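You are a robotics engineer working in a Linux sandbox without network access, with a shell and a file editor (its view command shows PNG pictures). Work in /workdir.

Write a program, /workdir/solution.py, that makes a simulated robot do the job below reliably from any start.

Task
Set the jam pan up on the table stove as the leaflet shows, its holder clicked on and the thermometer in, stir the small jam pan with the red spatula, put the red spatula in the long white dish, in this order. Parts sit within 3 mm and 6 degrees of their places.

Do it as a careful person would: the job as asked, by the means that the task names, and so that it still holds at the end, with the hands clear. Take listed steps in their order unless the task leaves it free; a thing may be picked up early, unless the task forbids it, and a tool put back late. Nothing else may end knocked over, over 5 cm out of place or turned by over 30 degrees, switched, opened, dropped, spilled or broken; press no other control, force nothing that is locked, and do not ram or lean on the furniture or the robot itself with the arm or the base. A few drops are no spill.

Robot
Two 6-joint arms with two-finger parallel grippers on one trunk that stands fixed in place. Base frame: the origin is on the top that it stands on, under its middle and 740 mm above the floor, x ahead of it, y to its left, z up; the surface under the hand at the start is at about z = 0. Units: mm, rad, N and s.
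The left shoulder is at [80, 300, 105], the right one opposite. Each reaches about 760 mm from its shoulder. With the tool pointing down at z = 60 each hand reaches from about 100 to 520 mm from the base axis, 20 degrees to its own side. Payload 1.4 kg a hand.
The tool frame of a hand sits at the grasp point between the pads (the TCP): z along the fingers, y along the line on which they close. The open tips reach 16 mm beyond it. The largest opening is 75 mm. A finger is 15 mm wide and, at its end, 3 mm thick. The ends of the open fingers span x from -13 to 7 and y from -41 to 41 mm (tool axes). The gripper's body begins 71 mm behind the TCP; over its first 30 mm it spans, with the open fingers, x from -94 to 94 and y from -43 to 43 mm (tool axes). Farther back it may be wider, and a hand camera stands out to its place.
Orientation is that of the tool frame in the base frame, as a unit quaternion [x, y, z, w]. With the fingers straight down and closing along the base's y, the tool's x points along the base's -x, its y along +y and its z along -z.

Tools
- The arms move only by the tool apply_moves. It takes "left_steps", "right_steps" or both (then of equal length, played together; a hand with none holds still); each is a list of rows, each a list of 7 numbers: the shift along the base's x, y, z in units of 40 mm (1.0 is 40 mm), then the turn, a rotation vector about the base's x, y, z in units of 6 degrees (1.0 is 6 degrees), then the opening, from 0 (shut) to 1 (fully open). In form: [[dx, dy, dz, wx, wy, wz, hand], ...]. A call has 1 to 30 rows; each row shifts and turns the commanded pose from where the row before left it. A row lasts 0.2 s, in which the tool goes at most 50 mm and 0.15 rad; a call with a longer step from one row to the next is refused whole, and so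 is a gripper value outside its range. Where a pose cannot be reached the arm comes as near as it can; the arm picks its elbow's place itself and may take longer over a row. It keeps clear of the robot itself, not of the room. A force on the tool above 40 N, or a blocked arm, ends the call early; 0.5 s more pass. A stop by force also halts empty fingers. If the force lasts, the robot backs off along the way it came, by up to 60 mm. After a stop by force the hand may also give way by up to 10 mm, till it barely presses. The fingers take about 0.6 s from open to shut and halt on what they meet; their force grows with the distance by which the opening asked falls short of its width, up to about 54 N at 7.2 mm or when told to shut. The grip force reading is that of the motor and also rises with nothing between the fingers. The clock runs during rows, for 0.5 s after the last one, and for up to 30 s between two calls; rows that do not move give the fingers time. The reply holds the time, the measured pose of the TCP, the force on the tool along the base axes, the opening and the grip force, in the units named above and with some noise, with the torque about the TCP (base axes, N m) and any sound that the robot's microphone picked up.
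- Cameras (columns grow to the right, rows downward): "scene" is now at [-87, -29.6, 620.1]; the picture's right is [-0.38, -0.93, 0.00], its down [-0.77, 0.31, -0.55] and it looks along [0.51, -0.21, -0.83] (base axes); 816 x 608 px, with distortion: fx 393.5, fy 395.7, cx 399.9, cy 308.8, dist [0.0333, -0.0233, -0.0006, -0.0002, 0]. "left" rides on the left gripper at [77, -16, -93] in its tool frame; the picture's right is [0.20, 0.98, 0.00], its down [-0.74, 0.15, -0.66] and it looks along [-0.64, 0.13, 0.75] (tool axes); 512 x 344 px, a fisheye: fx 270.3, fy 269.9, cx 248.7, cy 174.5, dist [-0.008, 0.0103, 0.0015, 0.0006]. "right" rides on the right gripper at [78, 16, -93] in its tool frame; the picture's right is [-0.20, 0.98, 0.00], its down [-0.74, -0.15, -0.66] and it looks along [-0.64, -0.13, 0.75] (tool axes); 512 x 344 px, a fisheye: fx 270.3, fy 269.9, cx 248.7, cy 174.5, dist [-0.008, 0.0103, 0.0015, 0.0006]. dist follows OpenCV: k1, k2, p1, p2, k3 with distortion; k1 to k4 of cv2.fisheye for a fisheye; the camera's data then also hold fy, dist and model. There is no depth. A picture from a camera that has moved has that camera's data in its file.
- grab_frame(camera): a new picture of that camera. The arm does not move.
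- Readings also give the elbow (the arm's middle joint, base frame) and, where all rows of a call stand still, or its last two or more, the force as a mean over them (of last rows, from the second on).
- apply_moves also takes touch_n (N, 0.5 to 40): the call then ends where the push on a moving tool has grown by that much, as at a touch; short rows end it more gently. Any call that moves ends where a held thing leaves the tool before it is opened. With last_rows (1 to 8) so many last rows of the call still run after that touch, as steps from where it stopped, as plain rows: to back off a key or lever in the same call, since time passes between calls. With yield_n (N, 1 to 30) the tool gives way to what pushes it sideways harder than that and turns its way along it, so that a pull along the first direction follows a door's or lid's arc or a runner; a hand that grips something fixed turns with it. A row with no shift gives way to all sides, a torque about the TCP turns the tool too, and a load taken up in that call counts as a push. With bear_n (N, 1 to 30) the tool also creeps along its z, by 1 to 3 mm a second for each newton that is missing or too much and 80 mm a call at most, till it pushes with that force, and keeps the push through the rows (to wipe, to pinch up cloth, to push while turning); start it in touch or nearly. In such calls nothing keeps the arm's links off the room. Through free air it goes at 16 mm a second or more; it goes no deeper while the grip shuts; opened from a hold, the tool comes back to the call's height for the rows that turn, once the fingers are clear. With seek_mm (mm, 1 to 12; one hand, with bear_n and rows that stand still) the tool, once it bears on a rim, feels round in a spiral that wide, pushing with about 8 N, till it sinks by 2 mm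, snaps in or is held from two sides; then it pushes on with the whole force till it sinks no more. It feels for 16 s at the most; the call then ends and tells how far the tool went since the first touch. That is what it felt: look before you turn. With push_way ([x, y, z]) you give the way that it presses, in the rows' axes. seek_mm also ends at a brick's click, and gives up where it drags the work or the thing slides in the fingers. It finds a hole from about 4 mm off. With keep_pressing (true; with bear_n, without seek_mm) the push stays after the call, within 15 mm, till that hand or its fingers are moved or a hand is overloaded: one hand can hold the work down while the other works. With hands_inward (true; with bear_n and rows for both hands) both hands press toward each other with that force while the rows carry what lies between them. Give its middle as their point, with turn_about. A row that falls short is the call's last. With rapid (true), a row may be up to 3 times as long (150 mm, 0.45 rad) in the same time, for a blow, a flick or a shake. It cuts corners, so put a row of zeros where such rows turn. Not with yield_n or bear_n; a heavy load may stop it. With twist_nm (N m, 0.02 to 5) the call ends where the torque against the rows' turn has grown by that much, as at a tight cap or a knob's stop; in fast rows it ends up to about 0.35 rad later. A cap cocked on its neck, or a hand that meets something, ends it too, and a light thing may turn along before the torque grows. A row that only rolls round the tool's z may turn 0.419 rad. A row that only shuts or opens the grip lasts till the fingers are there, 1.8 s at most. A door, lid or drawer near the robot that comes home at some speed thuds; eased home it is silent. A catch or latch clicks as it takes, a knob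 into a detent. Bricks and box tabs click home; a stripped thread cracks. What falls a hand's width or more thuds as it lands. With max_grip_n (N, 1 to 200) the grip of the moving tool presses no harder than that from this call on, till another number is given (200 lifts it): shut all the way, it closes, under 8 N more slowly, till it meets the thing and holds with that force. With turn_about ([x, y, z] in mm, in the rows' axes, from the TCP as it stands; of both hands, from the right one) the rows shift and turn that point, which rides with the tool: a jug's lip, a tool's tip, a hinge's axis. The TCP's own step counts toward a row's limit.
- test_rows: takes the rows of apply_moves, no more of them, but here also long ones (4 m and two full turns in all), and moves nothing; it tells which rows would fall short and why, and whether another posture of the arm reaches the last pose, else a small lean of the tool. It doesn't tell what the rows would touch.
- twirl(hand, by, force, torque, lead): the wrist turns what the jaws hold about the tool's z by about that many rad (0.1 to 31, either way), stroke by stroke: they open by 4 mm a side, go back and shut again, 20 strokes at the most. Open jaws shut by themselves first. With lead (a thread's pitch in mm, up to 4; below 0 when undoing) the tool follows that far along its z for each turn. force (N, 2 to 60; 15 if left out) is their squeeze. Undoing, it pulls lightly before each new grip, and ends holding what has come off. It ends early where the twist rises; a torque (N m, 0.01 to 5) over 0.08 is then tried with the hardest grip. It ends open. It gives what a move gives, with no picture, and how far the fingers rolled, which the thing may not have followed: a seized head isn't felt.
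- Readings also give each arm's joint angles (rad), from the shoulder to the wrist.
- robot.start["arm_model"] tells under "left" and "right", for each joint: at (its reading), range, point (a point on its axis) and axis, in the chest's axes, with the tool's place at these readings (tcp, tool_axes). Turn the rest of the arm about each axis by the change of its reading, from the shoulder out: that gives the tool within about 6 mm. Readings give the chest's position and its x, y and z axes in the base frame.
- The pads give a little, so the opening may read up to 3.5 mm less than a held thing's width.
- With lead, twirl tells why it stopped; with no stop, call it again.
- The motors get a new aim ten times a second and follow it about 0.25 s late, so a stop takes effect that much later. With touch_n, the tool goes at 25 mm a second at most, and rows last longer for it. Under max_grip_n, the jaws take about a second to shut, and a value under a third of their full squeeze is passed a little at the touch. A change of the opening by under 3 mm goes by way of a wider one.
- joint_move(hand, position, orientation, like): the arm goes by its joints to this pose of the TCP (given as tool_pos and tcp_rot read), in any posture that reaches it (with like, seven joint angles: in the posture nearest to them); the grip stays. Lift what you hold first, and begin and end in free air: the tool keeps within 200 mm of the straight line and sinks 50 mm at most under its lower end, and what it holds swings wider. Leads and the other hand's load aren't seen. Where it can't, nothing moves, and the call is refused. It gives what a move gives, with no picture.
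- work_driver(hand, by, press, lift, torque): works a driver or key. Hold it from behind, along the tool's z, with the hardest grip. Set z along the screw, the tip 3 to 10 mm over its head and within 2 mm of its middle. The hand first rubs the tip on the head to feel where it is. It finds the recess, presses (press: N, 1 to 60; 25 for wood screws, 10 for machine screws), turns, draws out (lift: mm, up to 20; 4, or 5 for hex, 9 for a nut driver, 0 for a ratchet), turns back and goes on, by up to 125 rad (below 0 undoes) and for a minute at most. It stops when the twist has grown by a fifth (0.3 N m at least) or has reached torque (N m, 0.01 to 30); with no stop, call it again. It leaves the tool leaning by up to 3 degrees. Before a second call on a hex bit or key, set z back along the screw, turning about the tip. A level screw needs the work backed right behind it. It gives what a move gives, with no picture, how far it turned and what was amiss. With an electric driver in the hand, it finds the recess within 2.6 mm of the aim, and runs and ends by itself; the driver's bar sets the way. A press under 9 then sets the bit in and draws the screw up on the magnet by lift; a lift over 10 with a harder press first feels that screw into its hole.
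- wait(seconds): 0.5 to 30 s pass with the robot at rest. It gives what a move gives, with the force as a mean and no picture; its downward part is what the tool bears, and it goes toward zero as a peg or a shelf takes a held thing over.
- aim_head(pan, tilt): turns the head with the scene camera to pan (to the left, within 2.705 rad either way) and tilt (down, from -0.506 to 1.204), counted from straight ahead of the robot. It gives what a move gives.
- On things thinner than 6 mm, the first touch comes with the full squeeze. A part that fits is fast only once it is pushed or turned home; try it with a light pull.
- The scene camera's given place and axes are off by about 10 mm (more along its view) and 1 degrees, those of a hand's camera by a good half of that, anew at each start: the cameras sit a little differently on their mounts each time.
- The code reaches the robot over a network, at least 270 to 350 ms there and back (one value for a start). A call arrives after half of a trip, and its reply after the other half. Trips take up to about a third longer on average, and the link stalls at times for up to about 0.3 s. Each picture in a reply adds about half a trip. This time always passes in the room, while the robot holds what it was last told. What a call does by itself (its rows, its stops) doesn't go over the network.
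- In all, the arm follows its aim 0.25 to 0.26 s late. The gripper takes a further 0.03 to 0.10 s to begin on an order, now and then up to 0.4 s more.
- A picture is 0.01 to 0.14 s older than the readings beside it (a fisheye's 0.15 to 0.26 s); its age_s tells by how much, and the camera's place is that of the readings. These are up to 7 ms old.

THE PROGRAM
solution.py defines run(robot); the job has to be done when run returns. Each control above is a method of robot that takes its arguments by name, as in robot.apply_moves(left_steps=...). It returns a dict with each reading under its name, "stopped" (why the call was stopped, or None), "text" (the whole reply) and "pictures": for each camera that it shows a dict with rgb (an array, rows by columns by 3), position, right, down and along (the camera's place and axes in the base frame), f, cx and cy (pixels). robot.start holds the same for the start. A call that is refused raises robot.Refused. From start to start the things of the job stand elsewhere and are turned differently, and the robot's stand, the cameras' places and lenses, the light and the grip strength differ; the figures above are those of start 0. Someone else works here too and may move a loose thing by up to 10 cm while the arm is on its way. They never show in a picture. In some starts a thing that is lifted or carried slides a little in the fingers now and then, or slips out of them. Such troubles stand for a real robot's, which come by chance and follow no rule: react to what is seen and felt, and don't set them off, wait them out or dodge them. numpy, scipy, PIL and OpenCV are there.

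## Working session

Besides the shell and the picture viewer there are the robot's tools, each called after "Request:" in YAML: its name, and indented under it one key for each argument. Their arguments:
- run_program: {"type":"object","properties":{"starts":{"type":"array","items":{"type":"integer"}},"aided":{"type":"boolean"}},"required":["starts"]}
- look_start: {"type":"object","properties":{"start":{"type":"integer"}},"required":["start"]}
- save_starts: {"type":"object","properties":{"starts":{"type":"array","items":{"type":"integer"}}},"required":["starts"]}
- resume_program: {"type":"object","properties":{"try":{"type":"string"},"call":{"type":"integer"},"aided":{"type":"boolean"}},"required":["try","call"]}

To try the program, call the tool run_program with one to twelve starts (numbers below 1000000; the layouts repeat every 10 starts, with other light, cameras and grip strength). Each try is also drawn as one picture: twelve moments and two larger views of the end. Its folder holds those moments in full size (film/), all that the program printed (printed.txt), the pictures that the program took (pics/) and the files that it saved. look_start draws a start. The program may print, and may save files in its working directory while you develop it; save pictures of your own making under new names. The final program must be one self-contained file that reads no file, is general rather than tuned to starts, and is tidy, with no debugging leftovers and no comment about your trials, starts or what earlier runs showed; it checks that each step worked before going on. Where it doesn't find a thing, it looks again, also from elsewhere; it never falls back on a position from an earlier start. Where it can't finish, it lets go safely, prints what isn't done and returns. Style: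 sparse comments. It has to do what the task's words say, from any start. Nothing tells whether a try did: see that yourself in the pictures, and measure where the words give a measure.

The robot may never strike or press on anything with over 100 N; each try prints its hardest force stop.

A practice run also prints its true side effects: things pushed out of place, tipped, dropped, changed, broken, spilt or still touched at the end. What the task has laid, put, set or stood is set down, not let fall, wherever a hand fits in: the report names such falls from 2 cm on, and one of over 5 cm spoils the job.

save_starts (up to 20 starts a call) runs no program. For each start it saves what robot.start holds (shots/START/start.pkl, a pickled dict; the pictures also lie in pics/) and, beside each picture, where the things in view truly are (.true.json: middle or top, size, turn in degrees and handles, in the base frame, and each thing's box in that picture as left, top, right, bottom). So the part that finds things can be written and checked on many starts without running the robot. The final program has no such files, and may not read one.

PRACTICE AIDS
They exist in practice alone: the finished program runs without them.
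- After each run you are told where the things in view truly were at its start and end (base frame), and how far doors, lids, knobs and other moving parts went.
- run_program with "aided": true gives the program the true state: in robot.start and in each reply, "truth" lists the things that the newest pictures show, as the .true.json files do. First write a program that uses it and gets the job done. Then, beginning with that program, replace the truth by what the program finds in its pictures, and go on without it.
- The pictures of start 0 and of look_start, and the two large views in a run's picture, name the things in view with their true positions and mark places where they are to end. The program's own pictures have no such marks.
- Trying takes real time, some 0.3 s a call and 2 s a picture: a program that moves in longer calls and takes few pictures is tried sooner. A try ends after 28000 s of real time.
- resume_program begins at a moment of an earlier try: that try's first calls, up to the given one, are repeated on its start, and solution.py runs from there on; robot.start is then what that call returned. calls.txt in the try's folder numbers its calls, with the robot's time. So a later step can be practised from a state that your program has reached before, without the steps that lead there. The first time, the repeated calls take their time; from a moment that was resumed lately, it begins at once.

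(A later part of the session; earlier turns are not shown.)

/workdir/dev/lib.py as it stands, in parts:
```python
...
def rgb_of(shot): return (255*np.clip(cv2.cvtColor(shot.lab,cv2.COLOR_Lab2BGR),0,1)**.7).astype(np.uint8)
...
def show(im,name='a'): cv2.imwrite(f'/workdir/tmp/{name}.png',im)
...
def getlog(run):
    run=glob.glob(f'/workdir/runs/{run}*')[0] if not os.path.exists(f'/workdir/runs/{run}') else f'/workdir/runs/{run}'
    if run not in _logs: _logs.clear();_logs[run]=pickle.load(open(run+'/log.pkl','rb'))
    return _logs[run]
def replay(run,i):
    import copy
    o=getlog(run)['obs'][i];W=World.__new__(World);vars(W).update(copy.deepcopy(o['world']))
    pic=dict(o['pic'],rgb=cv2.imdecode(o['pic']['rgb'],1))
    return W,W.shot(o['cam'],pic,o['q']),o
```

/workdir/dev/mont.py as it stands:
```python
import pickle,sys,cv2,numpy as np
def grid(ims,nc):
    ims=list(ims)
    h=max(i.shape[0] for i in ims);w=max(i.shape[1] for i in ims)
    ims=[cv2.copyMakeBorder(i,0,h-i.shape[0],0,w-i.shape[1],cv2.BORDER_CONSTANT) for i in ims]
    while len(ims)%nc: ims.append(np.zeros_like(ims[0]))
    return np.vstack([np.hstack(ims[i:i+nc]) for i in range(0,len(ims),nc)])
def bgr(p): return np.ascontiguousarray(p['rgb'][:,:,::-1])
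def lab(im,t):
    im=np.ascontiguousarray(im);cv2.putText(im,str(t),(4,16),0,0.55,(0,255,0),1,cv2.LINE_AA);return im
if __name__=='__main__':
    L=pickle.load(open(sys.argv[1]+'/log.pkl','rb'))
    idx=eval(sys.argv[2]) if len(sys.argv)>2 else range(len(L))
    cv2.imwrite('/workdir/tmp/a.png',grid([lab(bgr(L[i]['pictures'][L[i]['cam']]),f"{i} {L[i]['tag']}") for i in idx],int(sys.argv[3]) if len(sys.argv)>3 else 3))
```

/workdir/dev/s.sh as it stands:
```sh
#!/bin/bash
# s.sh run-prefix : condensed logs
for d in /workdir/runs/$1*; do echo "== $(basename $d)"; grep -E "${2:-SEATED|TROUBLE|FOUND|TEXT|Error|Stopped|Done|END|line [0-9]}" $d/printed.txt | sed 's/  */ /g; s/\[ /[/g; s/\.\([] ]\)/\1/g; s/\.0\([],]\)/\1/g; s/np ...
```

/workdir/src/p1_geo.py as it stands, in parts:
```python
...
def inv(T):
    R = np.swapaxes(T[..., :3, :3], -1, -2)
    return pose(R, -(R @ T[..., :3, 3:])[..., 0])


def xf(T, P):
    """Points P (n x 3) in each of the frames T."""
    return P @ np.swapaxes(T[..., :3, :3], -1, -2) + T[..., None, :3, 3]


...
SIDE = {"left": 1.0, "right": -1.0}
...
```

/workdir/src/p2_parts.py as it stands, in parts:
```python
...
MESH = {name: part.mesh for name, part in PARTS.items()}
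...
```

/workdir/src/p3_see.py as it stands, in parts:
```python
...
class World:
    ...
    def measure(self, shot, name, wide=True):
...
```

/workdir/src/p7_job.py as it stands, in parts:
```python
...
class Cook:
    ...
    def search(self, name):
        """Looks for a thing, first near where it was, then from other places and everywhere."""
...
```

```bash
cd /workdir; dev/s.sh 018
```

```text
== 018_start10
39 crown True [-0.2 0.1 0.1] [-0 0 -0.5] TRUE [-0 0.1] yaw -3 tilt 0 z [56, 72]
61 lid True [-0.1 1.2 0.1] [0 -0 0.1] TRUE [0.1 1 ] yaw 131 tilt 0 z [66, 82]
61 lid True [-0.2 1.1 0.1] [0 -0 0] TRUE [0.1 1 ] yaw 131 tilt 0 z [66, 82]
81 support True [-0.8 0.8 0.1] [-0 0 -0.1] TRUE [-1 0.2] yaw -180 tilt 0 z [56, 99]
81 support True [-0.8 0.7 0.1] [-0 0 -0.1] TRUE [-1 0.2] yaw -180 tilt 0 z [56, 99]
114 TROUBLE the pan is not where it was
120 FOUND pan [456.5 76.3 10.6 0.1 -0.1 -139.6]
155 pan True [-0.1 -0.2 0.2] [-0.1 0 1.4] TRUE [1.4 -0.3] yaw 2 tilt 0 z [92, 167]
155 pan True [-0.2 -0.2 0.1] [-0 0 1.4] TRUE [1.4 -0.3] yaw 2 tilt 0 z [92, 167]
204 TEXT None heard: snap
209 holder True [-0.7 0.3 0.4] [-0.2 0.4 -0.1] TRUE [-0.7 -0.3] yaw -1 tilt 0 z [151, 183]
215 pan True [1 0 0.1] [-0 -0.1 1.2] TRUE [1.4 -0.3] yaw 2 tilt 0 z [92, 167]
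215 pan True [1 0 0] [-0 -0 1.2] TRUE [1.4 -0.3] yaw 2 tilt 0 z [92, 167]
320 thermometer True [0.8 0.7 0.4] [0.6 -0.2 0 ] TRUE [0.9 0.1] yaw -180 tilt 0 z [96, 301]
404 TEXT stopped in row 6 (left hand): the force on the tool passed its limit at 42 N (the readings are from after the stop) (hand on the other arm); the commanded pose i
 File "solution.py", line 1909, in run
 File "solution.py", line 1785, in run
 File "solution.py", line 1523, in persist
 File "solution.py", line 1824, in <lambda>
 File "solution.py", line 1872, in _
 File "solution.py", line 1747, in lay
 File "solution.py", line 1699, in bring
 File "solution.py", line 1569, in take
 File "solution.py", line 1824, in <lambda>
 File "solution.py", line 1853, in _
 File "solution.py", line 1536, in steer
 File "solution.py", line 1386, in glide
 File "solution.py", line 1347, in follow
 File "solution.py", line 1824, in <lambda>
 File "solution.py", line 1841, in _
 File "solution.py", line 1360, in drive
 File "solution.py", line 1310, in play
 File "solution.py", line 1323, in halt
IndexError: too many indices for array: array is 2-dimensional, but 3 were indexed
404 END cpu 117
== 018_start12
46 crown True [0.4 0.2 0.1] [-0 0 -0.1] TRUE [0.9 0.3] yaw 0 tilt 0 z [56, 72]
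64 lid True [0.3 -0 0.2] [-0 0 0.2] TRUE [0 0] yaw 35 tilt 0 z [66, 82]
64 lid True [0.3 -0 0.1] [-0 0 0.2] TRUE [0 0] yaw 35 tilt 0 z [66, 82]
89 support True [-0.9 -0.5 0 ] [-0 0 -0.1] TRUE [-0.9 -1.1] yaw 90 tilt 0 z [56, 99]
89 support True [-0.9 -0.5 0 ] [0 0 -0.1] TRUE [-0.9 -1.1] yaw 90 tilt 0 z [56, 99]
123 pan True [0.5 0.3 0.2] [-0 0 -0.1] TRUE [-1.7 0.6] yaw 1 tilt 0 z [92, 167]
123 pan True [0.5 0.3 0.1] [-0 0 -0.1] TRUE [-1.7 0.6] yaw 1 tilt 0 z [92, 167]
179 TROUBLE the holder does not click on
207 TROUBLE the holder does not click on
240 TROUBLE the holder does not click on
267 TEXT None heard: snap
268 TEXT None heard: pop
272 holder True [-0.5 -1.7 -1.1] [2.5 0 0.4] TRUE [1.5 -3 ] yaw 0 tilt 9 z [148, 184]
278 pan False [-0.8 9.4 -0 ] [0 -0 2.4] TRUE [-1.7 11.8] yaw 3 tilt 0 z [92, 167]
311 pan True [-1.2 -0.5 -0 ] [0 0.1 0.2] TRUE [-1.9 1.6] yaw 1 tilt 0 z [92, 167]
311 pan True [-1.2 -0.5 -0 ] [0 0 0.2] TRUE [-1.9 1.6] yaw 1 tilt 0 z [92, 167]
402 thermometer True [-0.8 3 0.8] [-1.1 -0 -0.2] TRUE [-0.9 -0.9] yaw -180 tilt 1 z [96, 301]
Done: the stove is set up, the jam is stirred and the spatula lies in the dish.
477 END cpu 128
== 018_start15
38 crown True [0.6 -0.1 0.1] [-0 -0 0.1] TRUE [0.2 -0 ] yaw 0 tilt 0 z [56, 72]
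38 crown True [0.7 -0.1 0 ] [-0 -0 0.1] TRUE [0.2 -0 ] yaw 0 tilt 0 z [56, 72]
60 lid True [0.8 -0.3 0.1] [0 0 0] TRUE [1 -1] yaw 151 tilt 0 z [66, 82]
60 lid True [0.8 -0.4 0.1] [0 0 0] TRUE [1 -1] yaw 151 tilt 0 z [66, 82]
79 support True [-0.5 -0.2 0.1] [-0 -0 0.1] TRUE [0.2 -0 ] yaw -180 tilt 0 z [56, 99]
79 support True [-0.5 -0.2 0 ] [-0 -0 0.1] TRUE [0.2 -0 ] yaw -180 tilt 0 z [56, 99]
118 pan True [1.1 0.3 0.1] [-0 -0 0.1] TRUE [0.3 -0.2] yaw 0 tilt 0 z [92, 167]
195 TEXT None heard: snap
200 holder True [-1.7 0.3 0.9] [0.3 0.1 -0.1] TRUE [0.2 -0.6] yaw 0 tilt 0 z [151, 183]
205 pan True [0.3 1.1 -0.3] [-0 0.1 0.4] TRUE [0.3 0.8] yaw 0 tilt 0 z [92, 167]
205 pan True [0.3 1.1 -0.2] [-0 0 0.4] TRUE [0.3 0.8] yaw 0 tilt 0 z [92, 167]
205 pan True [0.3 1.1 -0.1] [-0 0 0.4] TRUE [0.3 0.8] yaw 0 tilt 0 z [92, 167]
265 thermometer True [1.7 -0.8 -0.3] [0.2 0.2 -0.2] TRUE [-0.2 0.4] yaw -179 tilt 0 z [96, 301]
Done: the stove is set up, the jam is stirred and the spatula lies in the dish.
309 END cpu 120
== 018_start16
38 crown True [0.3 -0 0.1] [-0 -0 -0.1] TRUE [-0 0.1] yaw 0 tilt 0 z [56, 72]
59 lid True [0.6 -1.1 0.2] [0 -0 -0.1] TRUE [1 -0.2] yaw -71 tilt 0 z [66, 82]
59 lid True [0.6 -1.1 0.1] [0 -0 -0.1] TRUE [1 -0.2] yaw -71 tilt 0 z [66, 82]
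79 support True [-0.5 0.7 0 ] [0.1 -0 0.3] TRUE [-1 0.2] yaw 0 tilt 0 z [56, 99]
79 support True [-0.4 0.7 0 ] [0 -0 0.3] TRUE [-1 0.2] yaw 0 tilt 0 z [56, 99]
107 pan True [0.5 -0.4 -0.1] [0.1 0.1 -0.9] TRUE [-0.4 1 ] yaw -1 tilt 0 z [92, 167]
107 pan True [0.4 -0.4 -0.1] [0 0.1 -1 ] TRUE [-0.4 1 ] yaw -1 tilt 0 z [92, 167]
140 TEXT None heard: snap
145 holder True [0.3 1.8 0.2] [0.5 -0.2 0.1] TRUE [0.1 0.2] yaw 0 tilt 0 z [151, 183]
149 pan True [0.4 -0.5 -0.3] [0 0.1 0.1] TRUE [-0.4 1 ] yaw 0 tilt 0 z [92, 167]
149 pan True [0.4 -0.6 -0.2] [0 0 0.1] TRUE [-0.4 1 ] yaw 0 tilt 0 z [92, 167]
149 pan True [0.4 -0.6 -0.1] [0 0 0.1] TRUE [-0.4 1 ] yaw 0 tilt 0 z [92, 167]
224 thermometer True [0.4 2 -0.1] [0.5 -0.1 -0 ] TRUE [-0.9 0.4] yaw -2 tilt 0 z [96, 301]
Done: the stove is set up, the jam is stirred and the spatula lies in the dish.
295 END cpu 112
== 018_start17
40 crown True [0.3 -0.3 0.1] [-0 -0 -0.1] TRUE [0.9 -0.1] yaw 0 tilt 0 z [56, 72]
40 crown True [0.4 -0.4 0.1] [-0 -0 -0.1] TRUE [0.9 -0.1] yaw 0 tilt 0 z [56, 72]
63 lid True [-0 2.1 0 ] [-0 0 0.3] TRUE [0.2 1 ] yaw 104 tilt 0 z [66, 82]
88 support True [-0.1 -0.6 0 ] [-0 0 0.1] TRUE [0.9 -0.1] yaw 90 tilt 0 z [56, 99]
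142 pan True [0.6 0.9 -0.1] [-0.1 0 -0.3] TRUE [0.6 0.8] yaw -1 tilt 0 z [92, 167]
142 pan True [0.6 0.9 -0.1] [-0 0 -0.3] TRUE [0.6 0.8] yaw -1 tilt 0 z [92, 167]
194 TEXT None heard: snap
199 holder True [0.8 0.3 -0.4] [-0.4 0.1 -0.2] TRUE [-1 0.2] yaw 1 tilt 0 z [151, 183]
203 pan False [0.7 1.7 -0.2] [-0 -0 -0.3] TRUE [1.6 0.7] yaw -1 tilt 0 z [92, 167]
253 pan True [-0.3 -0.7 0 ] [-0.1 0 0.4] TRUE [0.3 -1.1] yaw 0 tilt 0 z [92, 167]
253 pan True [-0.3 -0.7 0 ] [-0 0 0.4] TRUE [0.3 -1.1] yaw 0 tilt 0 z [92, 167]
306 thermometer True [0.7 0.5 -0.4] [-0 -0.4 0.5] TRUE [0.1 1.3] yaw -180 tilt 0 z [96, 301]
Done: the stove is set up, the jam is stirred and the spatula lies in the dish.
384 END cpu 121
== 018_start19
41 crown True [0.6 -0.2 0.2] [-0 -0 0.2] TRUE [0.4 -0.9] yaw 1 tilt 0 z [56, 72]
41 crown True [0.6 -0.2 0.1] [0 -0 0.2] TRUE [0.4 -0.9] yaw 1 tilt 0 z [56, 72]
61 lid True [0.5 -0.2 0 ] [0 -0 -0.5] TRUE [1.1 -0.9] yaw -39 tilt 0 z [66, 82]
82 support True [0.6 -0.1 0.1] [0.1 -0 0.1] TRUE [0.4 -0.9] yaw -89 tilt 0 z [56, 99]
82 support True [0.5 -0 0.1] [0 -0 0.1] TRUE [0.4 -0.9] yaw -89 tilt 0 z [56, 99]
126 pan True [-0.1 -0.4 0.1] [-0 0.1 -1.4] TRUE [-0.2 0.8] yaw 0 tilt 0 z [92, 167]
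126 pan True [-0.1 -0.4 0 ] [-0 0 -1.4] TRUE [-0.2 0.8] yaw 0 tilt 0 z [92, 167]
164 TEXT None heard: snap
169 holder True [-0.2 1.1 -0.3] [0.3 0 0.2] TRUE [-0.9 -0.2] yaw 0 tilt 0 z [151, 183]
173 pan True [-0.2 0 0.3] [-0 -0.1 -0.5] TRUE [-0.2 0.8] yaw 0 tilt 0 z [92, 167]
173 pan True [-0.2 0 0.2] [-0 -0 -0.5] TRUE [-0.2 0.8] yaw 0 tilt 0 z [92, 167]
238 thermometer True [0.3 1.2 -0.6] [1.5 -1.3 -0.2] TRUE [-0.3 0.3] yaw -1 tilt 0 z [96, 301]
Done: the stove is set up, the jam is stirred and the spatula lies in the dish.
322 END cpu 112
```

```bash
cd /workdir; awk '$1>=150 && $1<=182 || $1>=250 && $1<=272' runs/018_start12/printed.txt | sed 's/  */ /g' | cut -c1-150
```

```text
150 260 grip right (0, 200) 27.1 57.2
151 262 go r 5 [ 351. -505. 58.] off [-0.7 1.1 -1.8] F [ 0. -0. -3.] op 27.1
152 262 see#66 right holde 1.07/0.91 d0.9
152 262 PLAN holder ('finish', 'right', np.int64(0))
153 266 go r 9 [ 290. -340. 208.] off [0.6 0.4 1.7] F [ 2. -2. 2.] op 27.1
154 269 go l 9 [ 295. -193. 228.] off [-2.7 -1.7 -8.3] F [-0. 3. -2.] op 75.0
155 269 see#67 scene holde 0.80/0.67 d0.4 pan 0.60/0.59 d0.7 stove 1.52/0.52 d0.3 suppo 0.77/0.39 d0.2
156 269 see#68 left holde 1.13/0.46 d5.6 pan 0.91/0.93 d6.7 stove 1.29/0.38 d8.3 suppo 0.73/0.36 d7.2
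157 269 see#69 right holde 1.07/0.93 d0.3 pan 1.16/0.51 d0.7 stove -- suppo --
158 273 go l 4 [ 318. -177. 244.] off [0.4 4. 6.3] F [-3. 6. -4.] op 75.0
159 273 see#70 left holde 1.06/0.39 d3.8 pan 0.91/0.92 d4.2 stove 1.35/0.33 d5.0 suppo 0.73/0.27 d4.4
160 273 see#71 right holde 1.07/0.93 d0.1 pan 1.15/0.50 d0.4 stove -- suppo --
161 276 go r 2 [ 289. -341. 192.] off [-0.8 -0.3 0. ] F [3. 0. 2.] op 27.1
162 278 go r 5 [ 290. -341. 191.] off [ 0. -0.1 -0.5] F [-2. -1. -4.] op 27.1
163 278 see#72 left pan 0.94/0.87 d0.6 holde 1.20/0.44 d1.0 stove 1.42/0.36 d0.8 suppo 0.77/0.24 d0.7
164 278 see#73 right pan 1.14/0.50 d0.3 holde 1.05/0.93 d0.0 stove -- suppo --
164 278 steer 4 calls [-0.6 0.1 -0.1 0.1 0.2 -0.1]
165 281 go r 3 [ 290. -342. 177.] off [ 0.3 -0.8 -1. ] F [ 3. -1. 2.] op 27.1
166 281 see#74 left pan 0.90/0.87 d0.4 holde 1.21/0.42 d0.3 stove 1.44/0.34 d0.3 suppo 0.78/0.27 d0.2
167 281 see#75 right pan 1.22/0.44 d0.3 holde 0.87/0.89 d0.1 stove -- suppo --
168 284 go r 2 [ 290. -341. 173.] off [0.4 0.5 4. ] F [2. 1. 6.] op 27.1
169 284 see#76 left pan 0.92/0.87 d0.4 holde 1.12/0.44 d0.6 stove 1.39/0.35 d0.4 suppo 0.77/0.23 d0.4
170 284 see#77 right pan 1.27/0.47 d0.5 holde 0.83/0.86 d0.2 stove -- suppo --
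171 287 go r 1 [ 290. -341. 172.] off [-0.2 -0.1 2.7] F [-3. 0. 4.] op 27.1
172 288 go r 1 [ 289. -343. 170.] off [-1.2 -1.6 0.9] F [-2. -1. 13.] op 27.1
173 289 go r 1 [ 289. -343. 169.] off [-0.8 -1.6 -0.3] F [-3. -1. 9.] op 27.1
174 290 go r 1 [ 289. -343. 168.] off [-1.6 -1.4 -0.9] F [-0. -2. 14.] op 27.1
175 292 go r 1 [ 289. -343. 168.] off [-1.1 -1.5 -1.1] F [-2. -2. 13.] op 27.1
176 293 go r 1 [ 289. -343. 168.] off [-1.6 -1.8 -1.2] F [-2. -3. 15.] op 27.1
177 294 go r 1 [ 288. -345. 166.] off [-2. -3.7 -3.5] F [-1. -2. 15.] op 27.1
178 296 go r 1 [ 287. -348. 164.] off [-3.3 -6.6 -5.2] F [ 1. -3. 16.] op 27.1
179 297 go r 1 [ 288. -348. 167.] off [ 1.3 -0.3 2.5] F [ 0. -0. 5.] op 27.1
179 297 TROUBLE the holder does not click on
180 297 see#78 right holde 0.75/0.88 d1.2
181 297 see#79 scene holde 0.56/0.57 d0.2
181 297 PLAN holder ('finish', 'right', np.int64(0))
182 300 go r 2 [ 292. -339. 205.] off [ 1.9 1.7 -1.4] F [-2. 1. -2.] op 27.1
250 375 see#112 right holde 1.11/0.94 d0.1 pan 1.09/0.52 d0.2 stove -- suppo --
251 378 go r 2 [ 289. -350. 191.] off [-1.4 0.1 -0.1] F [3. 1. 2.] op 27.1
252 380 go r 5 [ 290. -350. 191.] off [-0.7 0.1 -0.2] F [-3. -0. -3.] op 27.1
253 380 see#113 left pan 0.85/0.80 d0.6 holde 1.12/0.47 d1.3 stove 1.28/0.32 d0.7 suppo 0.81/0.24 d0.6
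254 380 see#114 right pan 1.15/0.52 d0.6 holde 1.02/0.94 d0.2 stove -- suppo --
255 384 go r 5 [ 291. -351. 191.] off [0.1 0. 0.2] F [-3. -0. -4.] op 27.1
256 384 see#115 left pan 0.85/0.82 d0.2 holde 1.19/0.44 d0.1 stove 1.35/0.31 d0.2 suppo 0.88/0.24 d0.3
257 384 see#116 right pan 1.12/0.51 d0.1 holde 1.05/0.94 d0.1 stove -- suppo --
257 384 steer 7 calls [ 0.3 -0.1 0.1 0.1 -0.4 -0.2]
258 387 go r 3 [ 291. -351. 177.] off [ 0.4 0.1 -0.8] F [ 3. -1. 2.] op 27.1
259 387 see#117 left pan 0.88/0.81 d0.4 holde 1.26/0.39 d0.5 stove 1.35/0.31 d0.3 suppo 0.87/0.24 d0.4
260 387 see#118 right pan 1.26/0.46 d0.4 holde 0.90/0.89 d0.2 stove -- suppo --
261 390 go r 2 [ 291. -350. 173.] off [-0.1 0.5 3.8] F [2. 1. 6.] op 27.1
262 390 see#119 left pan 0.89/0.80 d0.2 holde 1.15/0.41 d0.3 stove 1.34/0.31 d0.1 suppo 0.82/0.24 d0.2
263 390 see#120 right pan 1.20/0.48 d0.3 holde 0.81/0.87 d0.2 stove -- suppo --
264 393 go r 1 [ 290. -351. 171.] off [-0.1 -0.3 2. ] F [-3. 2. 11.] op 27.1
265 394 go r 1 [ 290. -352. 171.] off [-0.4 -1.3 1.3] F [-1. -1. 12.] op 27.1
266 395 go r 1 [ 290. -352. 170.] off [-0.8 -1.7 0.7] F [-1. -2. 15.] op 27.1
267 396 TEXT None heard: snap
267 396 go r 1 [ 290. -353. 169.] off [-0.8 -2.4 -0.2] F [-1. -2. 16.] op 27.0
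268 398 TEXT None heard: pop
268 398 go r 1 [ 291. -353. 171.] off [ 1. -0.2 1.5] F [-2. 0. 3.] op 27.1
269 399 grip right (47.1,) 47.1 0.0
270 401 go r 5 [ 277. -351. 213.] off [1.4 0.6 0.7] F [-2. 2. -3.] op 47.1
271 401 see#121 left holde 1.13/1.00 d1.8 pan 0.88/0.80 d0.6 stove 1.34/0.30 d0.6 suppo 0.84/0.24 d0.5
272 401 see#122 right holde 0.95/0.94 d4.8 pan 1.06/0.54 d0.9 stove -- suppo --
272 401 SEATED holder True [-0.5 -1.7 -1.1] [2.5 0. 0.4] TRUE [ 1.5 -3. ] yaw 0 tilt 9 z [148.0, 184.0]
272 401 SEATED holder True [-0.5 -1.7 -1.1] [2.5 0. 0.4] TRUE [ 1.5 -3. ] yaw 0 tilt 9 z [148.0, 184.0]
```

```bash
cd /workdir; awk '$1>=385 && $1<=404' runs/018_start10/printed.txt | sed 's/  */ /g' | cut -c1-330
```

```text
385 659 go r 1 [257. 66. 397.] off [-1.7 0.8 -0.3] F [-3. -1. -1.] op 42.0
386 659 see#173 right spatu 0.52/0.71 d51.5
387 662 go r 7 [242. 92. 404.] off [ 3.5 -2.2 -3.3] F [ 1. -6. -5.] op 42.0
388 663 go r 1 [240. 92. 408.] off [ 4.4 -2.5 0.1] F [ 2. -5. -4.] op 42.0
389 664 go r 1 [238. 93. 409.] off [ 5.3 -1.2 -1.8] F [ 4. -3. -4.] op 42.0
390 666 go r 1 [236. 94. 409.] off [ 3.8 -0.9 -1.4] F [ 6. -0. 2.] op 42.0
391 666 see#174 right spatu 0.56/0.53 d7.9
392 668 go r 3 [234. 97. 410.] off [ 4.2 -0.3 -2.2] F [ 1. -1. -5.] op 42.0
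393 669 go r 1 [232. 98. 411.] off [ 2.6 0.6 -1.9] F [ 5. -2. -4.] op 42.0
394 670 go r 1 [230. 98. 411.] off [ 3.7 -0.7 -2.4] F [6. 2. 1.] op 42.3
395 672 go r 1 [221. 100. 416.] off [-5.9 1.9 2.6] F [ 4. -2. 0.] op 46.2
396 672 see#175 right spatu 0.48/0.49 d55.5
397 676 go r 6 [217. 122. 429.] off [-12.1 -4.8 6.5] F [ -3. -18. -8.] op 45.8
398 677 go r 4 [223. 124. 432.] off [-3.5 -7.8 2. ] F [ -7. -24. -11.] op 46.2
399 679 go r 2 [229. 128. 431.] off [-1.2 -6.2 -3.2] F [-11. -25. -11.] op 46.2
400 680 go r 2 [234. 129. 432.] off [-0.6 -6.5 -4.7] F [-12. -26. -11.] op 46.2
401 680 see#176 right spatu 0.69/0.47 d47.4
402 684 go r 6 [243. 130. 425.] off [ -4.3 -22.2 -6.3] F [-13. -34. -10.] op 45.5
403 686 go r 5 [249. 133. 420.] off [ -6. -23.3 -7. ] F [-18. -31. -1.] op 45.5
404 688 TEXT stopped in row 6 (left hand): the force on the tool passed its limit at 42 N (the readings are from after the stop) (hand on the other arm); the commanded pose is now the measured one stopped in row 6 (left hand): the force on the tool passed its limit at 42 N (the readings are from after the stop) (hand on the othe
404 688 steer 23 calls [-9. -2.3 33.4 4.6 -3.3 5.6]
404 688 END cpu 117
```

```bash
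cd /workdir; awk '$1>=368 && $1<=385' runs/018_start10/printed.txt | sed 's/  */ /g' | cut -c1-130; cd dev; cat v.py z.py; python v.py 018_start10 170:spatula 171:spatula 172:spatula 173:spatula
```

```text
368 638 go r 14 [298. -9. 377.] off [-0.7 0.5 -0.2] F [ 0. -0. 3.] op 42.0
369 638 see#169 right spatu 0.53/0.64 d1.2
370 640 go r 4 [296. 19. 383.] off [-0.1 -0.9 -2.1] F [-2. -4. -3.] op 42.0
371 640 see#170 right spatu 0.70/0.77 d45.9
372 643 go r 6 [269. 34. 389.] off [ 2.4 -2.3 0.2] F [3. 1. 1.] op 42.0
373 644 go r 1 [265. 34. 390.] off [ 3.3 -2.9 0.7] F [ 5. -1. 2.] op 42.0
374 646 go r 1 [263. 35. 389.] off [ 3.9 -2.1 -0.8] F [ 4. -1. -1.] op 42.0
375 647 go r 1 [260. 37. 390.] off [ 2.7 -0.7 0.1] F [ 4. -2. -3.] op 42.0
376 647 see#171 right spatu 0.53/0.65 d3.3
377 649 go r 1 [256. 39. 390.] off [ 2.3 -0.9 -1.4] F [ 4. -3. -3.] op 42.0
378 650 go r 1 [255. 39. 389.] off [ 3.2 -0.5 -1.7] F [ 5. -2. -3.] op 42.0
379 651 go r 1 [253. 40. 389.] off [ 2.2 -0.3 -1.9] F [6. 0. 1.] op 42.0
380 652 go r 1 [250. 41. 391.] off [ 0.1 1. -1. ] F [ 3. -3. -4.] op 42.0
381 652 see#172 right spatu 0.48/0.64 d1.1
381 652 steer 12 calls [-2.1 -1.8 -0. -0.2 0.1 0. ]
382 655 go r 3 [245. 66. 397.] off [-5.5 1.2 -1.5] F [ 0. -6. -4.] op 42.0
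383 656 go r 1 [249. 69. 397.] off [-4.8 3.7 -1.9] F [-2. -3. -4.] op 42.0
384 657 go r 1 [252. 67. 397.] off [-3.8 2.5 -0.9] F [-3. -1. -1.] op 42.0
385 659 go r 1 [257. 66. 397.] off [-1.7 0.8 -0.3] F [-3. -1. -1.] op 42.0
"""v.py run i[:name] ...  overlay (whole picture or close-up on a thing; raw + fitted)"""
from lib import *
ims=[]
for a in sys.argv[2:]:
    i,*n=a.split(':');W,sh,o=replay(sys.argv[1],int(i))
    if not n:
        im=overlay(W,sh,1.5 if sh.fisheye else 768/816);im=im[:516] 
        ims.append(label(im,a));continue
    n=n[0];T,_,S=W.relative(sh.camera,n);f=W.measure(sh,n)
    print(a,o['cam'],'sd',np.sqrt(np.diag(S))*[1,1,1,57,57,57],f and ('merit %.2f score %.2f border %.2f count %d share %.2f'%(merit(n,f),f.score,f.border,f.count,f.share),sixd(inv(T)@f.T)))
    T=f.T if f else T
    im=np.hstack([closeup(sh,T,x,MESH[n].middle,MESH[n].radius*1.3,384) for x in (None,W.tracer(sh,n)(T))])
    ims.append(label(im,a))
h=max(im.shape[0] for im in ims);ims=[np.pad(im,((0,h-im.shape[0]),(0,768-im.shape[1]),(0,0))) for im in ims]
if len(ims)>1 and len(ims)%2: ims.append(0*ims[0])
show(np.vstack([np.hstack(ims[i:i+2]) for i in range(0,len(ims),2)]))
"""z.py run name scale i i i : raw close-ups round a thing (i suffixed with o: overlay)"""
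from lib import *
run,n,k=sys.argv[1:4];ims=[]
for a in sys.argv[4:]:
    r,a=a.split('/') if '/' in a else (run,a)
    W,sh,o=replay(r,int(a.rstrip('o')));T=W.relative(sh.camera,n)[0]
    ims.append(label(closeup(sh,T,W.tracer(sh,n)(T) if 'o' in a else None,MESH[n].middle,MESH[n].radius*float(k),400),a))
while len(ims)%3 and len(ims)>3: ims.append(0*ims[0])
show(np.vstack([np.hstack(ims[i:i+3]) for i in range(0,len(ims),3)]))
170:spatula right sd [0.89 2.27 0.83 0.55 0.28 1.02] ('merit 0.71 score 0.50 border 0.49 count 229 share 0.76', array([ -2.05,  47.32, -11.94,   8.22,   0.26,  -1.17]))
171:spatula right sd [1.76 9.03 3.02 2.76 0.49 3.4 ] ('merit 0.52 score 0.42 border 0.33 count 226 share 0.66', array([-2.39,  9.53, -0.52,  1.01,  0.4 , -0.1 ]))
172:spatula right sd [1.17 6.5  1.77 2.14 0.36 3.13] ('merit 0.49 score 0.41 border 0.30 count 224 share 0.62', array([-1.  ,  0.64,  2.53, -0.48,  0.31, -0.52]))
173:spatula right sd [1.18 5.67 1.55 1.88 0.33 3.08] ('merit 0.55 score 0.42 border 0.40 count 226 share 0.64', array([-1.39, 40.3 ,  3.11,  8.85,  0.14,  2.2 ]))
```

View /workdir/tmp/a.png

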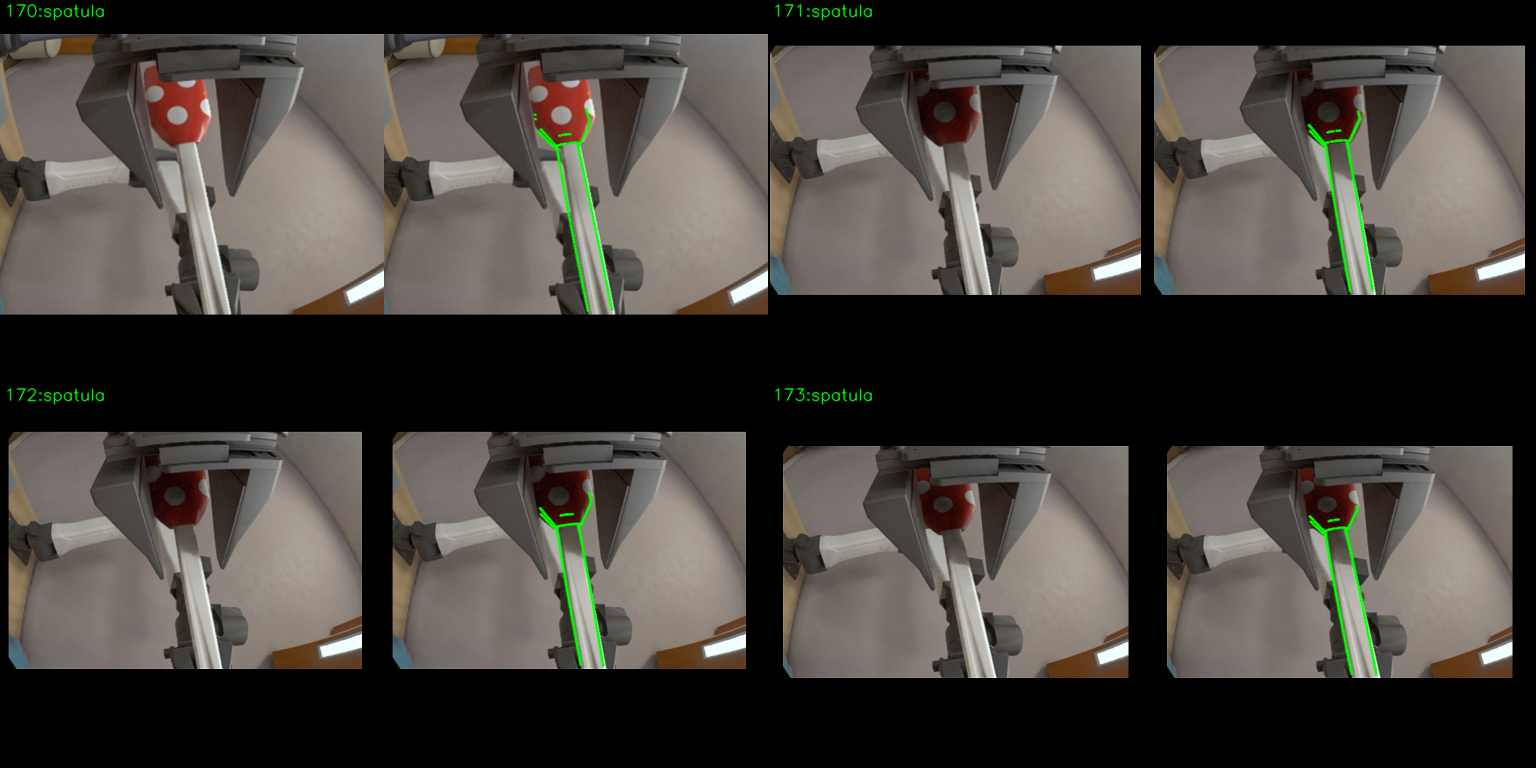

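```bash
cd /workdir; awk '$1>=355 && $1<=368' runs/018_start10/printed.txt | sed 's/  */ /g' | cut -c1-130; sed -n '/^def dots/,/^def ball_gap/p' src/p1_geo.py; sed -n '/^def finger_mesh/,/^$/p' src/p2_parts.py; cd dev; cat > t.py <<'E'
from lib import *
for i in (169,170,171,173):
    W,sh,o=replay('018_start10',i);f=W.measure(sh,'spatula');T=W.local['right camera']@f.T
    print(i,xf(T,np.array([[0,0,0],[0,0,60],[0,0,130],[0,0,230.]])).round().tolist(), xf(inv(W['right'])@W['spatula'],np.array([[0,0,0],[0,0,130]])).round().tolist())
E
python t.py
```

```text
355 590 go l 2 [ 318. -246. 403.] off [-0.8 -0.6 1.6] F [ 1. -0. -3.] op 19.6
356 590 see#167 right spatu -- pan -- stove --
357 590 see#168 scene spatu 0.48/0.90 d1.5 pan 0.91/0.77 d0.0 stove 1.51/0.55 d0.0
357 590 steer 4 calls [ 1. 1.3 -1.3 -0.2 0.2 -0.1]
358 594 go l 7 [ 318. -247. 329.] off [-0.9 -1.9 -2.1] F [ 0. -0. 2.] op 19.6
359 599 go l 21 [ 297. -201. 329.] off [-2.4 -1.1 -2.2] F [ 3. -4. 0.] op 19.6
360 604 go l 21 [ 298. -253. 329.] off [-0.3 0.3 -2.2] F [-2. 6. -1.] op 19.6
361 610 go l 21 [ 320. -293. 325.] off [-0.8 0.6 -6.1] F [-5. 6. -4.] op 19.6
362 615 go l 21 [ 349. -246. 331.] off [-0.1 0.3 -0.5] F [ 3. -5. 2.] op 19.6
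363 620 go l 21 [ 319. -201. 331.] off [-2.4 -0.8 -0.3] F [ 4. -4. 2.] op 19.6
364 622 go l 5 [ 318. -244. 327.] off [ 0.1 0.4 -3.7] F [-2. 5. -3.] op 19.6
365 625 go l 8 [ 318. -244. 418.] off [-0.5 1. -3.6] F [-3. 6. -4.] op 19.6
365 625 STATE lay cpu 115
365 625 PLAN spatula ('pass', 'left', np.int64(29))
366 629 go l 14 [373. 112. 416.] off [-4.1 -0. 1.5] F [ 2. -2. 3.] op 19.6
367 634 go r 14 [ 429. -172. 327.] off [-1.3 -0.8 -1.1] F [ 3. -1. 3.] op 42.0
368 638 go r 14 [298. -9. 377.] off [-0.7 0.5 -0.2] F [ 0. -0. 3.] op 42.0
def dots(P):
    return np.concatenate([P, 0 * P[..., :1]], -1)


def xf_balls(T, balls):
    centres = xf(T, balls[..., :3])
    return np.concatenate([centres, np.broadcast_to(balls[..., 3:], centres[..., :1].shape)], -1)


def ball_gap(a, b):
def finger_mesh(side):
    def section(z):
        inner, outer, back = 0.0447 * (14.8 - z) - 0.08, finger_thickness(z), finger_back(z)
        return [(6.97, side * inner, z), (6.9, side * outer, z), (back + 2, side * outer * 0.6, z), (back, side * inner, z)]
    return Mesh(loft([section(z) for z in (14.8, -11.8, -53.3, -75)], "black"))

169 [[-115.0, -3.0, 5.0], [-63.0, -2.0, 35.0], [-2.0, -0.0, 69.0], [85.0, 2.0, 119.0]] [[-113.0, -1.0, 2.0], [-0.0, 0.0, 67.0]]
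170 [[-146.0, -3.0, 8.0], [-90.0, -3.0, 30.0], [-25.0, -3.0, 56.0], [68.0, -3.0, 93.0]] [[-113.0, -2.0, -26.0], [0.0, -2.0, 38.0]]
171 [[-122.0, -3.0, -21.0], [-70.0, -2.0, 8.0], [-9.0, -1.0, 43.0], [78.0, -0.0, 92.0]] [[-117.0, -0.0, -29.0], [-5.0, 0.0, 37.0]]
173 [[-137.0, -1.0, -4.0], [-80.0, -1.0, 14.0], [-13.0, -1.0, 35.0], [82.0, -1.0, 65.0]] [[-112.0, 0.0, -52.0], [2.0, -0.0, 11.0]]
```

```bash
cd /workdir; sed -n '/^def finger_balls/,/^def arm_balls/p' src/p1_geo.py; ls runs/018_start10/film; cd dev; cat > t.py <<'E'
from lib import *
ims=[]
for i in (169,170,171,173):
    W,sh,o=replay('018_start10',i);ims.append(label(np.ascontiguousarray(rgb_of(sh)[::-1,::-1]),str(i)))
F=sorted(glob.glob('/workdir/runs/018_start10/film/*.png'))
ims+=[cv2.resize(cv2.imread(f),(512,344),interpolation=cv2.INTER_AREA) for f in F[-2:]]
show(np.vstack([np.hstack(ims[:3]),np.hstack(ims[3:])]))
E
python t.py
```

```text
def finger_balls(opening):
    return np.array([(x, side * (opening / 2 + y), z, 0.5)
                     for z, n in ((15.5, 2), (6, 3), (-6, 3), (-20, 3), (-36, 4), (-53, 4))
                     for x in np.linspace(finger_back(z), 7, n) for y in (0, finger_thickness(z)) for side in (1, -1)])


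def palm_balls(hand):
    y = -18 * SIDE[hand]
    return np.array([(x, y, -82, 23) for x, y in product((-72, -40, -8), (-38, 0, 38))]
                    + [(-44, 0, -125, 32), (-44, 0, -166, 34), (85, y, -102, 20), (55, y * 0.7, -110, 12),
                       (25, y * 0.4, -116, 12), (0, y * 0.2, -120, 12)], float)


def arm_balls(hand, q, carried):
00_0s.png
01_65s.png
02_117s.png
03_188s.png
04_262s.png
05_363s.png
06_458s.png
07_483s.png
08_505s.png
09_549s.png
10_586s.png
11_688s.png
```

View /workdir/tmp/a.png

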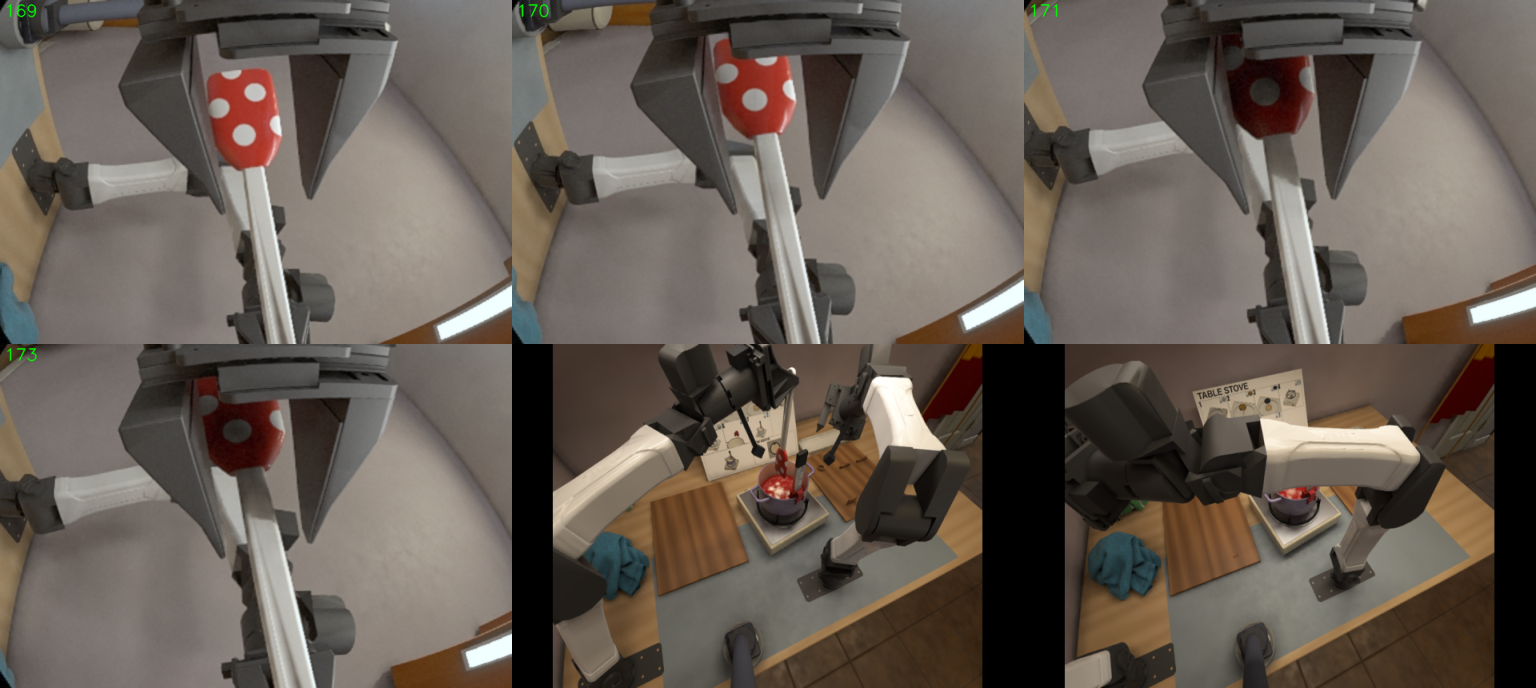

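```bash
cd /workdir/dev; cat > jump.py <<'E'
from lib import *
import re
for pre in sys.argv[2:]:
  for d in sorted(glob.glob(f'/workdir/runs/{pre}*')):
    run=os.path.basename(d);L=getlog(run)['obs']
    for l in open(d+'/printed.txt'):
        m=re.search(r'see#(\d+) (\w+)',l)
        if not m: continue
        i=int(m[1]);par=L[i]['world']['parent']
        for n,me,sh,dd in re.findall(r'(\w+) ([\d.]+)/([\d.]+) d([\d.]+)',l):
            n=[k for k in MESH if k.startswith(n)][0]
            if par[n] in SIDE and float(dd)>float(sys.argv[1])*(1 if par[n]==m[2] else 3): print(run,i,m[2],n,'in',par[n],me,sh,dd)
E
python jump.py 3.5 016 017 018; python v.py 018_start10 169:spatula
```

```text
016_start0 39 right support in right 1.24 0.47 9.7
016_start0 48 left pan in left 0.91 0.71 6.1
016_start0 56 right pan in right 0.83 0.71 4.7
016_start0 57 scene pan in right 1.02 0.76 14.9
016_start0 122 right thermometer in right 0.96 0.81 4.0
016_start0 128 right thermometer in right 0.75 0.71 7.1
016_start0 134 right thermometer in right 0.91 0.71 5.5
016_start0 140 right thermometer in right 0.96 0.70 6.2
016_start0 146 right thermometer in right 0.65 0.71 4.8
016_start1 28 right lid in right 0.87 0.76 10.4
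016_start1 30 right lid in right 1.10 0.74 3.6
016_start1 42 right lid in right 1.06 0.75 4.0
016_start1 107 left pan in left 0.93 0.48 5.5
016_start1 148 right spatula in right 1.41 0.31 11.5
016_start4 48 right pan in right 0.87 0.68 4.1
016_start4 108 right spatula in right 1.30 0.30 7.8
017_start2 37 right pan in right 0.92 0.74 6.0
017_start3 73 right thermometer in right 0.96 0.62 4.6
017_start3 89 right spatula in right 1.11 0.35 8.5
017_start5 30 left support in left 1.26 0.50 5.2
017_start5 43 left pan in left 1.07 0.55 5.3
017_start6 35 right support in right 0.94 0.73 11.4
017_start6 90 left thermometer in left 0.65 0.57 3.6
017_start6 94 right thermometer in right 0.90 0.38 8.5
017_start6 96 right thermometer in right 0.81 0.40 5.2
017_start6 121 right spatula in right 1.30 0.30 7.3
017_start6 135 right spatula in right 0.65 0.30 14.9
017_start7 74 right pan in right 0.89 0.66 5.8
017_start7 89 right thermometer in right 0.80 0.72 4.9
017_start7 120 left thermometer in left 1.06 0.42 12.2
017_start7 121 scene thermometer in left 0.86 0.86 12.0
017_start7 184 left thermometer in left 0.96 0.42 7.9
017_start7 212 left thermometer in left 0.97 0.45 6.9
017_start7 246 left thermometer in left 0.90 0.43 6.1
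017_start8 49 right pan in right 0.86 0.56 5.2
017_start8 94 left thermometer in left 0.82 0.40 8.2
017_start8 110 right spatula in right 1.07 0.35 6.4
017_start8 119 left spatula in left 0.67 0.33 11.9
017_start8 120 right spatula in left 0.68 0.86 11.8
018_start10 37 left pan in left 1.01 0.65 7.3
018_start10 102 right thermometer in right 1.18 0.78 3.7
018_start10 107 left thermometer in left 0.72 0.49 7.8
018_start10 127 left thermometer in left 0.65 0.44 11.1
018_start10 129 scene thermometer in left 0.64 0.79 13.3
018_start10 130 left thermometer in left 0.64 0.45 24.7
018_start10 132 scene thermometer in left 0.72 0.79 25.4
018_start10 164 left spatula in left 0.47 0.32 18.3
018_start10 166 scene spatula in left 0.55 0.89 15.5
018_start10 170 right spatula in left 0.70 0.77 45.9
018_start10 173 right spatula in left 0.52 0.71 51.5
018_start10 175 right spatula in left 0.48 0.49 55.5
018_start10 176 right spatula in left 0.69 0.47 47.4
018_start12 145 right thermometer in right 0.86 0.76 3.6
018_start12 149 left thermometer in left 0.71 0.58 5.4
018_start12 154 scene thermometer in right 1.05 0.87 15.3
018_start12 163 left thermometer in right 0.82 0.90 11.1
018_start12 167 left thermometer in right 0.84 0.88 14.3
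018_start12 186 right spatula in right 0.91 0.51 4.7
018_start16 54 right holder in right 1.06 0.98 3.7
018_start16 78 right thermometer in right 0.90 0.39 19.7
018_start16 101 right spatula in right 1.23 0.34 5.5
018_start16 109 right spatula in right 0.53 0.33 23.7
018_start16 110 left spatula in right 0.49 0.81 19.1
018_start17 139 right spatula in right 1.11 0.36 10.3
018_start17 147 right spatula in right 0.96 0.34 8.4
018_start19 84 right thermometer in right 1.04 0.40 12.0
018_start19 104 right spatula in right 1.24 0.33 8.4
018_start19 110 left spatula in left 0.88 0.31 8.1
018_start19 115 right spatula in right 0.69 0.34 10.2
169:spatula right sd [2.83 2.66 2.1  0.63 0.68 1.04] ('merit 0.54 score 0.38 border 0.47 count 208 share 0.65', array([-1.36,  4.38, -0.4 ,  0.56,  0.43, -0.42]))
```

```bash
cd /workdir; sed -n '/^class Outline/,/^class World/p' src/p3_see.py
```

```text
class Outline:
    """The visible edge points of a mesh at the pose T in the camera's frame."""

    def __init__(self, shot, mesh, T, screens=(), most=500, near=False):
        P, D, N, paints = mesh.edge_points(inv(T)[:3, 3], 2.5 / shot.f[0], most)
        Q = xf(T, P)
        k = np.flatnonzero(~behind(Q, xf(T, mesh.tris)))
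        whole = len(k)
        k = k[shot.inside(Q[k])]
        k = k[~shot.under_arm(Q[k])]
        k = k[~(shot.under_gripper(shot.lens(Q[k])) & ((paints[k] == "black") | (norm(Q[k], axis=1) > 140)))]
        for tris in screens:
            k = k[~behind(Q[k], tris)]
        self.shot, self.count, self.share = shot, len(k), len(k) / max(whole, 1)
        self.P, self.paints, self.rim, self.range = P[k], paints[k], N[k].any(1), norm(Q[k], axis=1)
        self.uv = shot.lens(Q[k])
        slope = np.stack([(shot.lens(Q[k] + 0.01 * axis) - self.uv) / 0.01 for axis in T[:3, :3].T], -1)
        along = unit(np.einsum("ijk,ik->ij", slope, D[k]))
        normal = along[:, ::-1] * [-1, 1]
        g = np.einsum("ij,ijk->ik", normal, slope)
        outward = np.where(np.sum(g * N[k], 1) < 0, -1, 1)[:, None]
        self.along, self.normal, self.J = along, normal * outward, np.c_[g, np.cross(self.P, g)] * outward

    def scan(self, reach):
        """Contrast, likeness to the wanted edge and lightness at each half pixel across each point."""
        at = self.uv[:, None] + np.arange(-reach - 2, reach + 2.1, 0.5)[:, None] * self.normal[:, None]
        a, b, c = (cv2.remap(self.shot.lab, np.float32(at + side * self.along[:, None]), None, cv2.INTER_CUBIC,
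                             borderMode=cv2.BORDER_REPLICATE) for side in (-1.2, 0, 1.2))
        lab, askew = (a + b + c) / 3, np.sum((a - c)[:, 4:-4] ** 2, 2)
        contrast = norm(lab[:, 6:-2] + lab[:, 5:-3] - lab[:, 3:-5] - lab[:, 2:-6], axis=2) / 3
        like = self.likeness(lab)
        within, without = like[:, :-8], like[:, 8:]
        match = np.where(self.rim[:, None], within * (1 - 0.4 * without), np.maximum(within, without))
        contrast[self.shot.under_gripper(at[:, 4:-4]) & (self.range[:, None] > 140)] = 0
        return contrast, contrast ** 2 / (contrast ** 2 + askew + 2.5) * (0.3 + 0.7 * match), lab[..., 0]

    def border(self):
        """How clearly the paint ends at the silhouette."""
        at = self.uv[:, None] + np.array([-3, -2, -1, 2.5, 4])[:, None] * self.normal[:, None]
        like = self.likeness(cv2.remap(self.shot.lab, np.float32(at), None, cv2.INTER_LINEAR))
        step = (like[:, :3].max(1) - like[:, 3:].mean(1)).clip(0.03)
        groups = [self.rim & (self.paints == paint) for paint in set(self.paints)]
        logs = [np.log(step[k].mean()) for k in groups if k.sum() > 0.12 * self.rim.sum()]
        return np.exp(np.mean(logs)) if logs else 0.0

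    def likeness(self, lab):
        return likeness(tone(lab), *np.moveaxis(np.array([PAINTS[paint] for paint in self.paints])[:, None], 2, 0))

    def offsets(self, width):
        """How far the best nearby edge lies from each point, in pixels, and how good it is."""
        contrast, quality, light = self.scan(5)
        steps = np.arange(-4.5, 4.6, 0.5)
        a, b, c = contrast[:, :-2], contrast[:, 1:-1], contrast[:, 2:]
        quality = quality[:, 1:-1] * ((b >= a) & (b > c))
        best = np.argmax(quality * b ** 0.3 * np.exp(-0.5 * (steps / width) ** 2), 1)
        a, b, c, quality = (v[np.arange(self.count), best] for v in (a, b, c, quality))
        within, without = (light[np.arange(self.count), best + k] + 16 for k in (1, 9))
        bleed = 0.4 * self.shot.fisheye * (within - without) / (within + without)
        return steps[best] + np.clip(0.25 * (a - c) / np.minimum(a - 2 * b + c, -1e-6), -0.3, 0.3) - bleed, quality


def search(outline, scatter, penalty):
    """The twist, drawn from about scatter, that lays an outline best on the picture's edges."""
    root = np.linalg.cholesky(scatter)
    reach = int(min(3 * norm(outline.J @ root) / outline.count ** 0.5 + 3, 70))
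    quality = outline.scan(reach)[1]
    keep = np.arange(0, outline.count, 1 + outline.count // 200)
    quality, J = quality[keep], outline.J[keep]
    mean, rows = np.zeros(6), np.arange(len(keep))[:, None]
    for _ in range(6):
        blur = max(0.5 * norm(J @ root) / len(keep) ** 0.5, 0.5)
        soft = gaussian_filter1d(maximum_filter1d(quality, 2 * int(blur) + 1), blur)
        soft[:, [0, -1]] = soft.mean(1, keepdims=True)
        x = mean + RANDOM.normal(size=(900, 6)) @ root.T
        columns = np.clip(2 * (J @ x.T + reach) + 0.5, 0, 4 * reach).astype(int)
        best = x[np.argsort(penalty(x) - soft[rows, columns].mean(0))[:40]]
        mean, root = best.mean(0), np.linalg.cholesky(1.2 * np.cov(best.T) + 1e-6 * scatter)
    return mean


def align(trace, T0, cov):
    """Fits a pose near T0 to a picture; trace gives the outline for a pose."""
    T, scatter, prior = T0, cov, np.linalg.inv(cov)
    outline = trace(T)
    while outline.count >= 12 and np.sum(outline.J @ scatter * outline.J) > outline.count:
        x0 = six(inv(T0) @ T)
        T = T @ twist(search(outline, scatter, lambda x: 0.002 * np.sum((x + x0) @ prior * (x + x0), 1)))
        outline, scatter = trace(T), scatter * 0.12
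    for width in (2.0, 1.2):
        if outline.count < 12:
            return None
        r, quality = outline.offsets(width)
        sigma = np.hypot(0.4, 0.3 * outline.shot.f[0] / outline.range)
        x0, x = six(inv(T0) @ T), np.zeros(6)
        for _ in range(4):
            agree = 1 / (1 + ((r - outline.J @ x) / (width * sigma)) ** 2)
            weight = quality * agree / sigma ** 2 * 1.2 / outline.count ** 0.5
            information = outline.J.T @ (outline.J * weight[:, None])
            x = np.linalg.solve(information + prior, outline.J.T @ (weight * r) - prior @ x0)
        score = np.mean(quality * np.exp(-0.5 * ((r - outline.J @ x) / (2 * sigma)) ** 2))
        T = T @ twist(x)
        fit = Fit(T, information, score, outline.border(), outline.count, outline.share)
        outline = trace(T) if width > 1.5 else outline
    return fit


# What the robot believes

class World:
```

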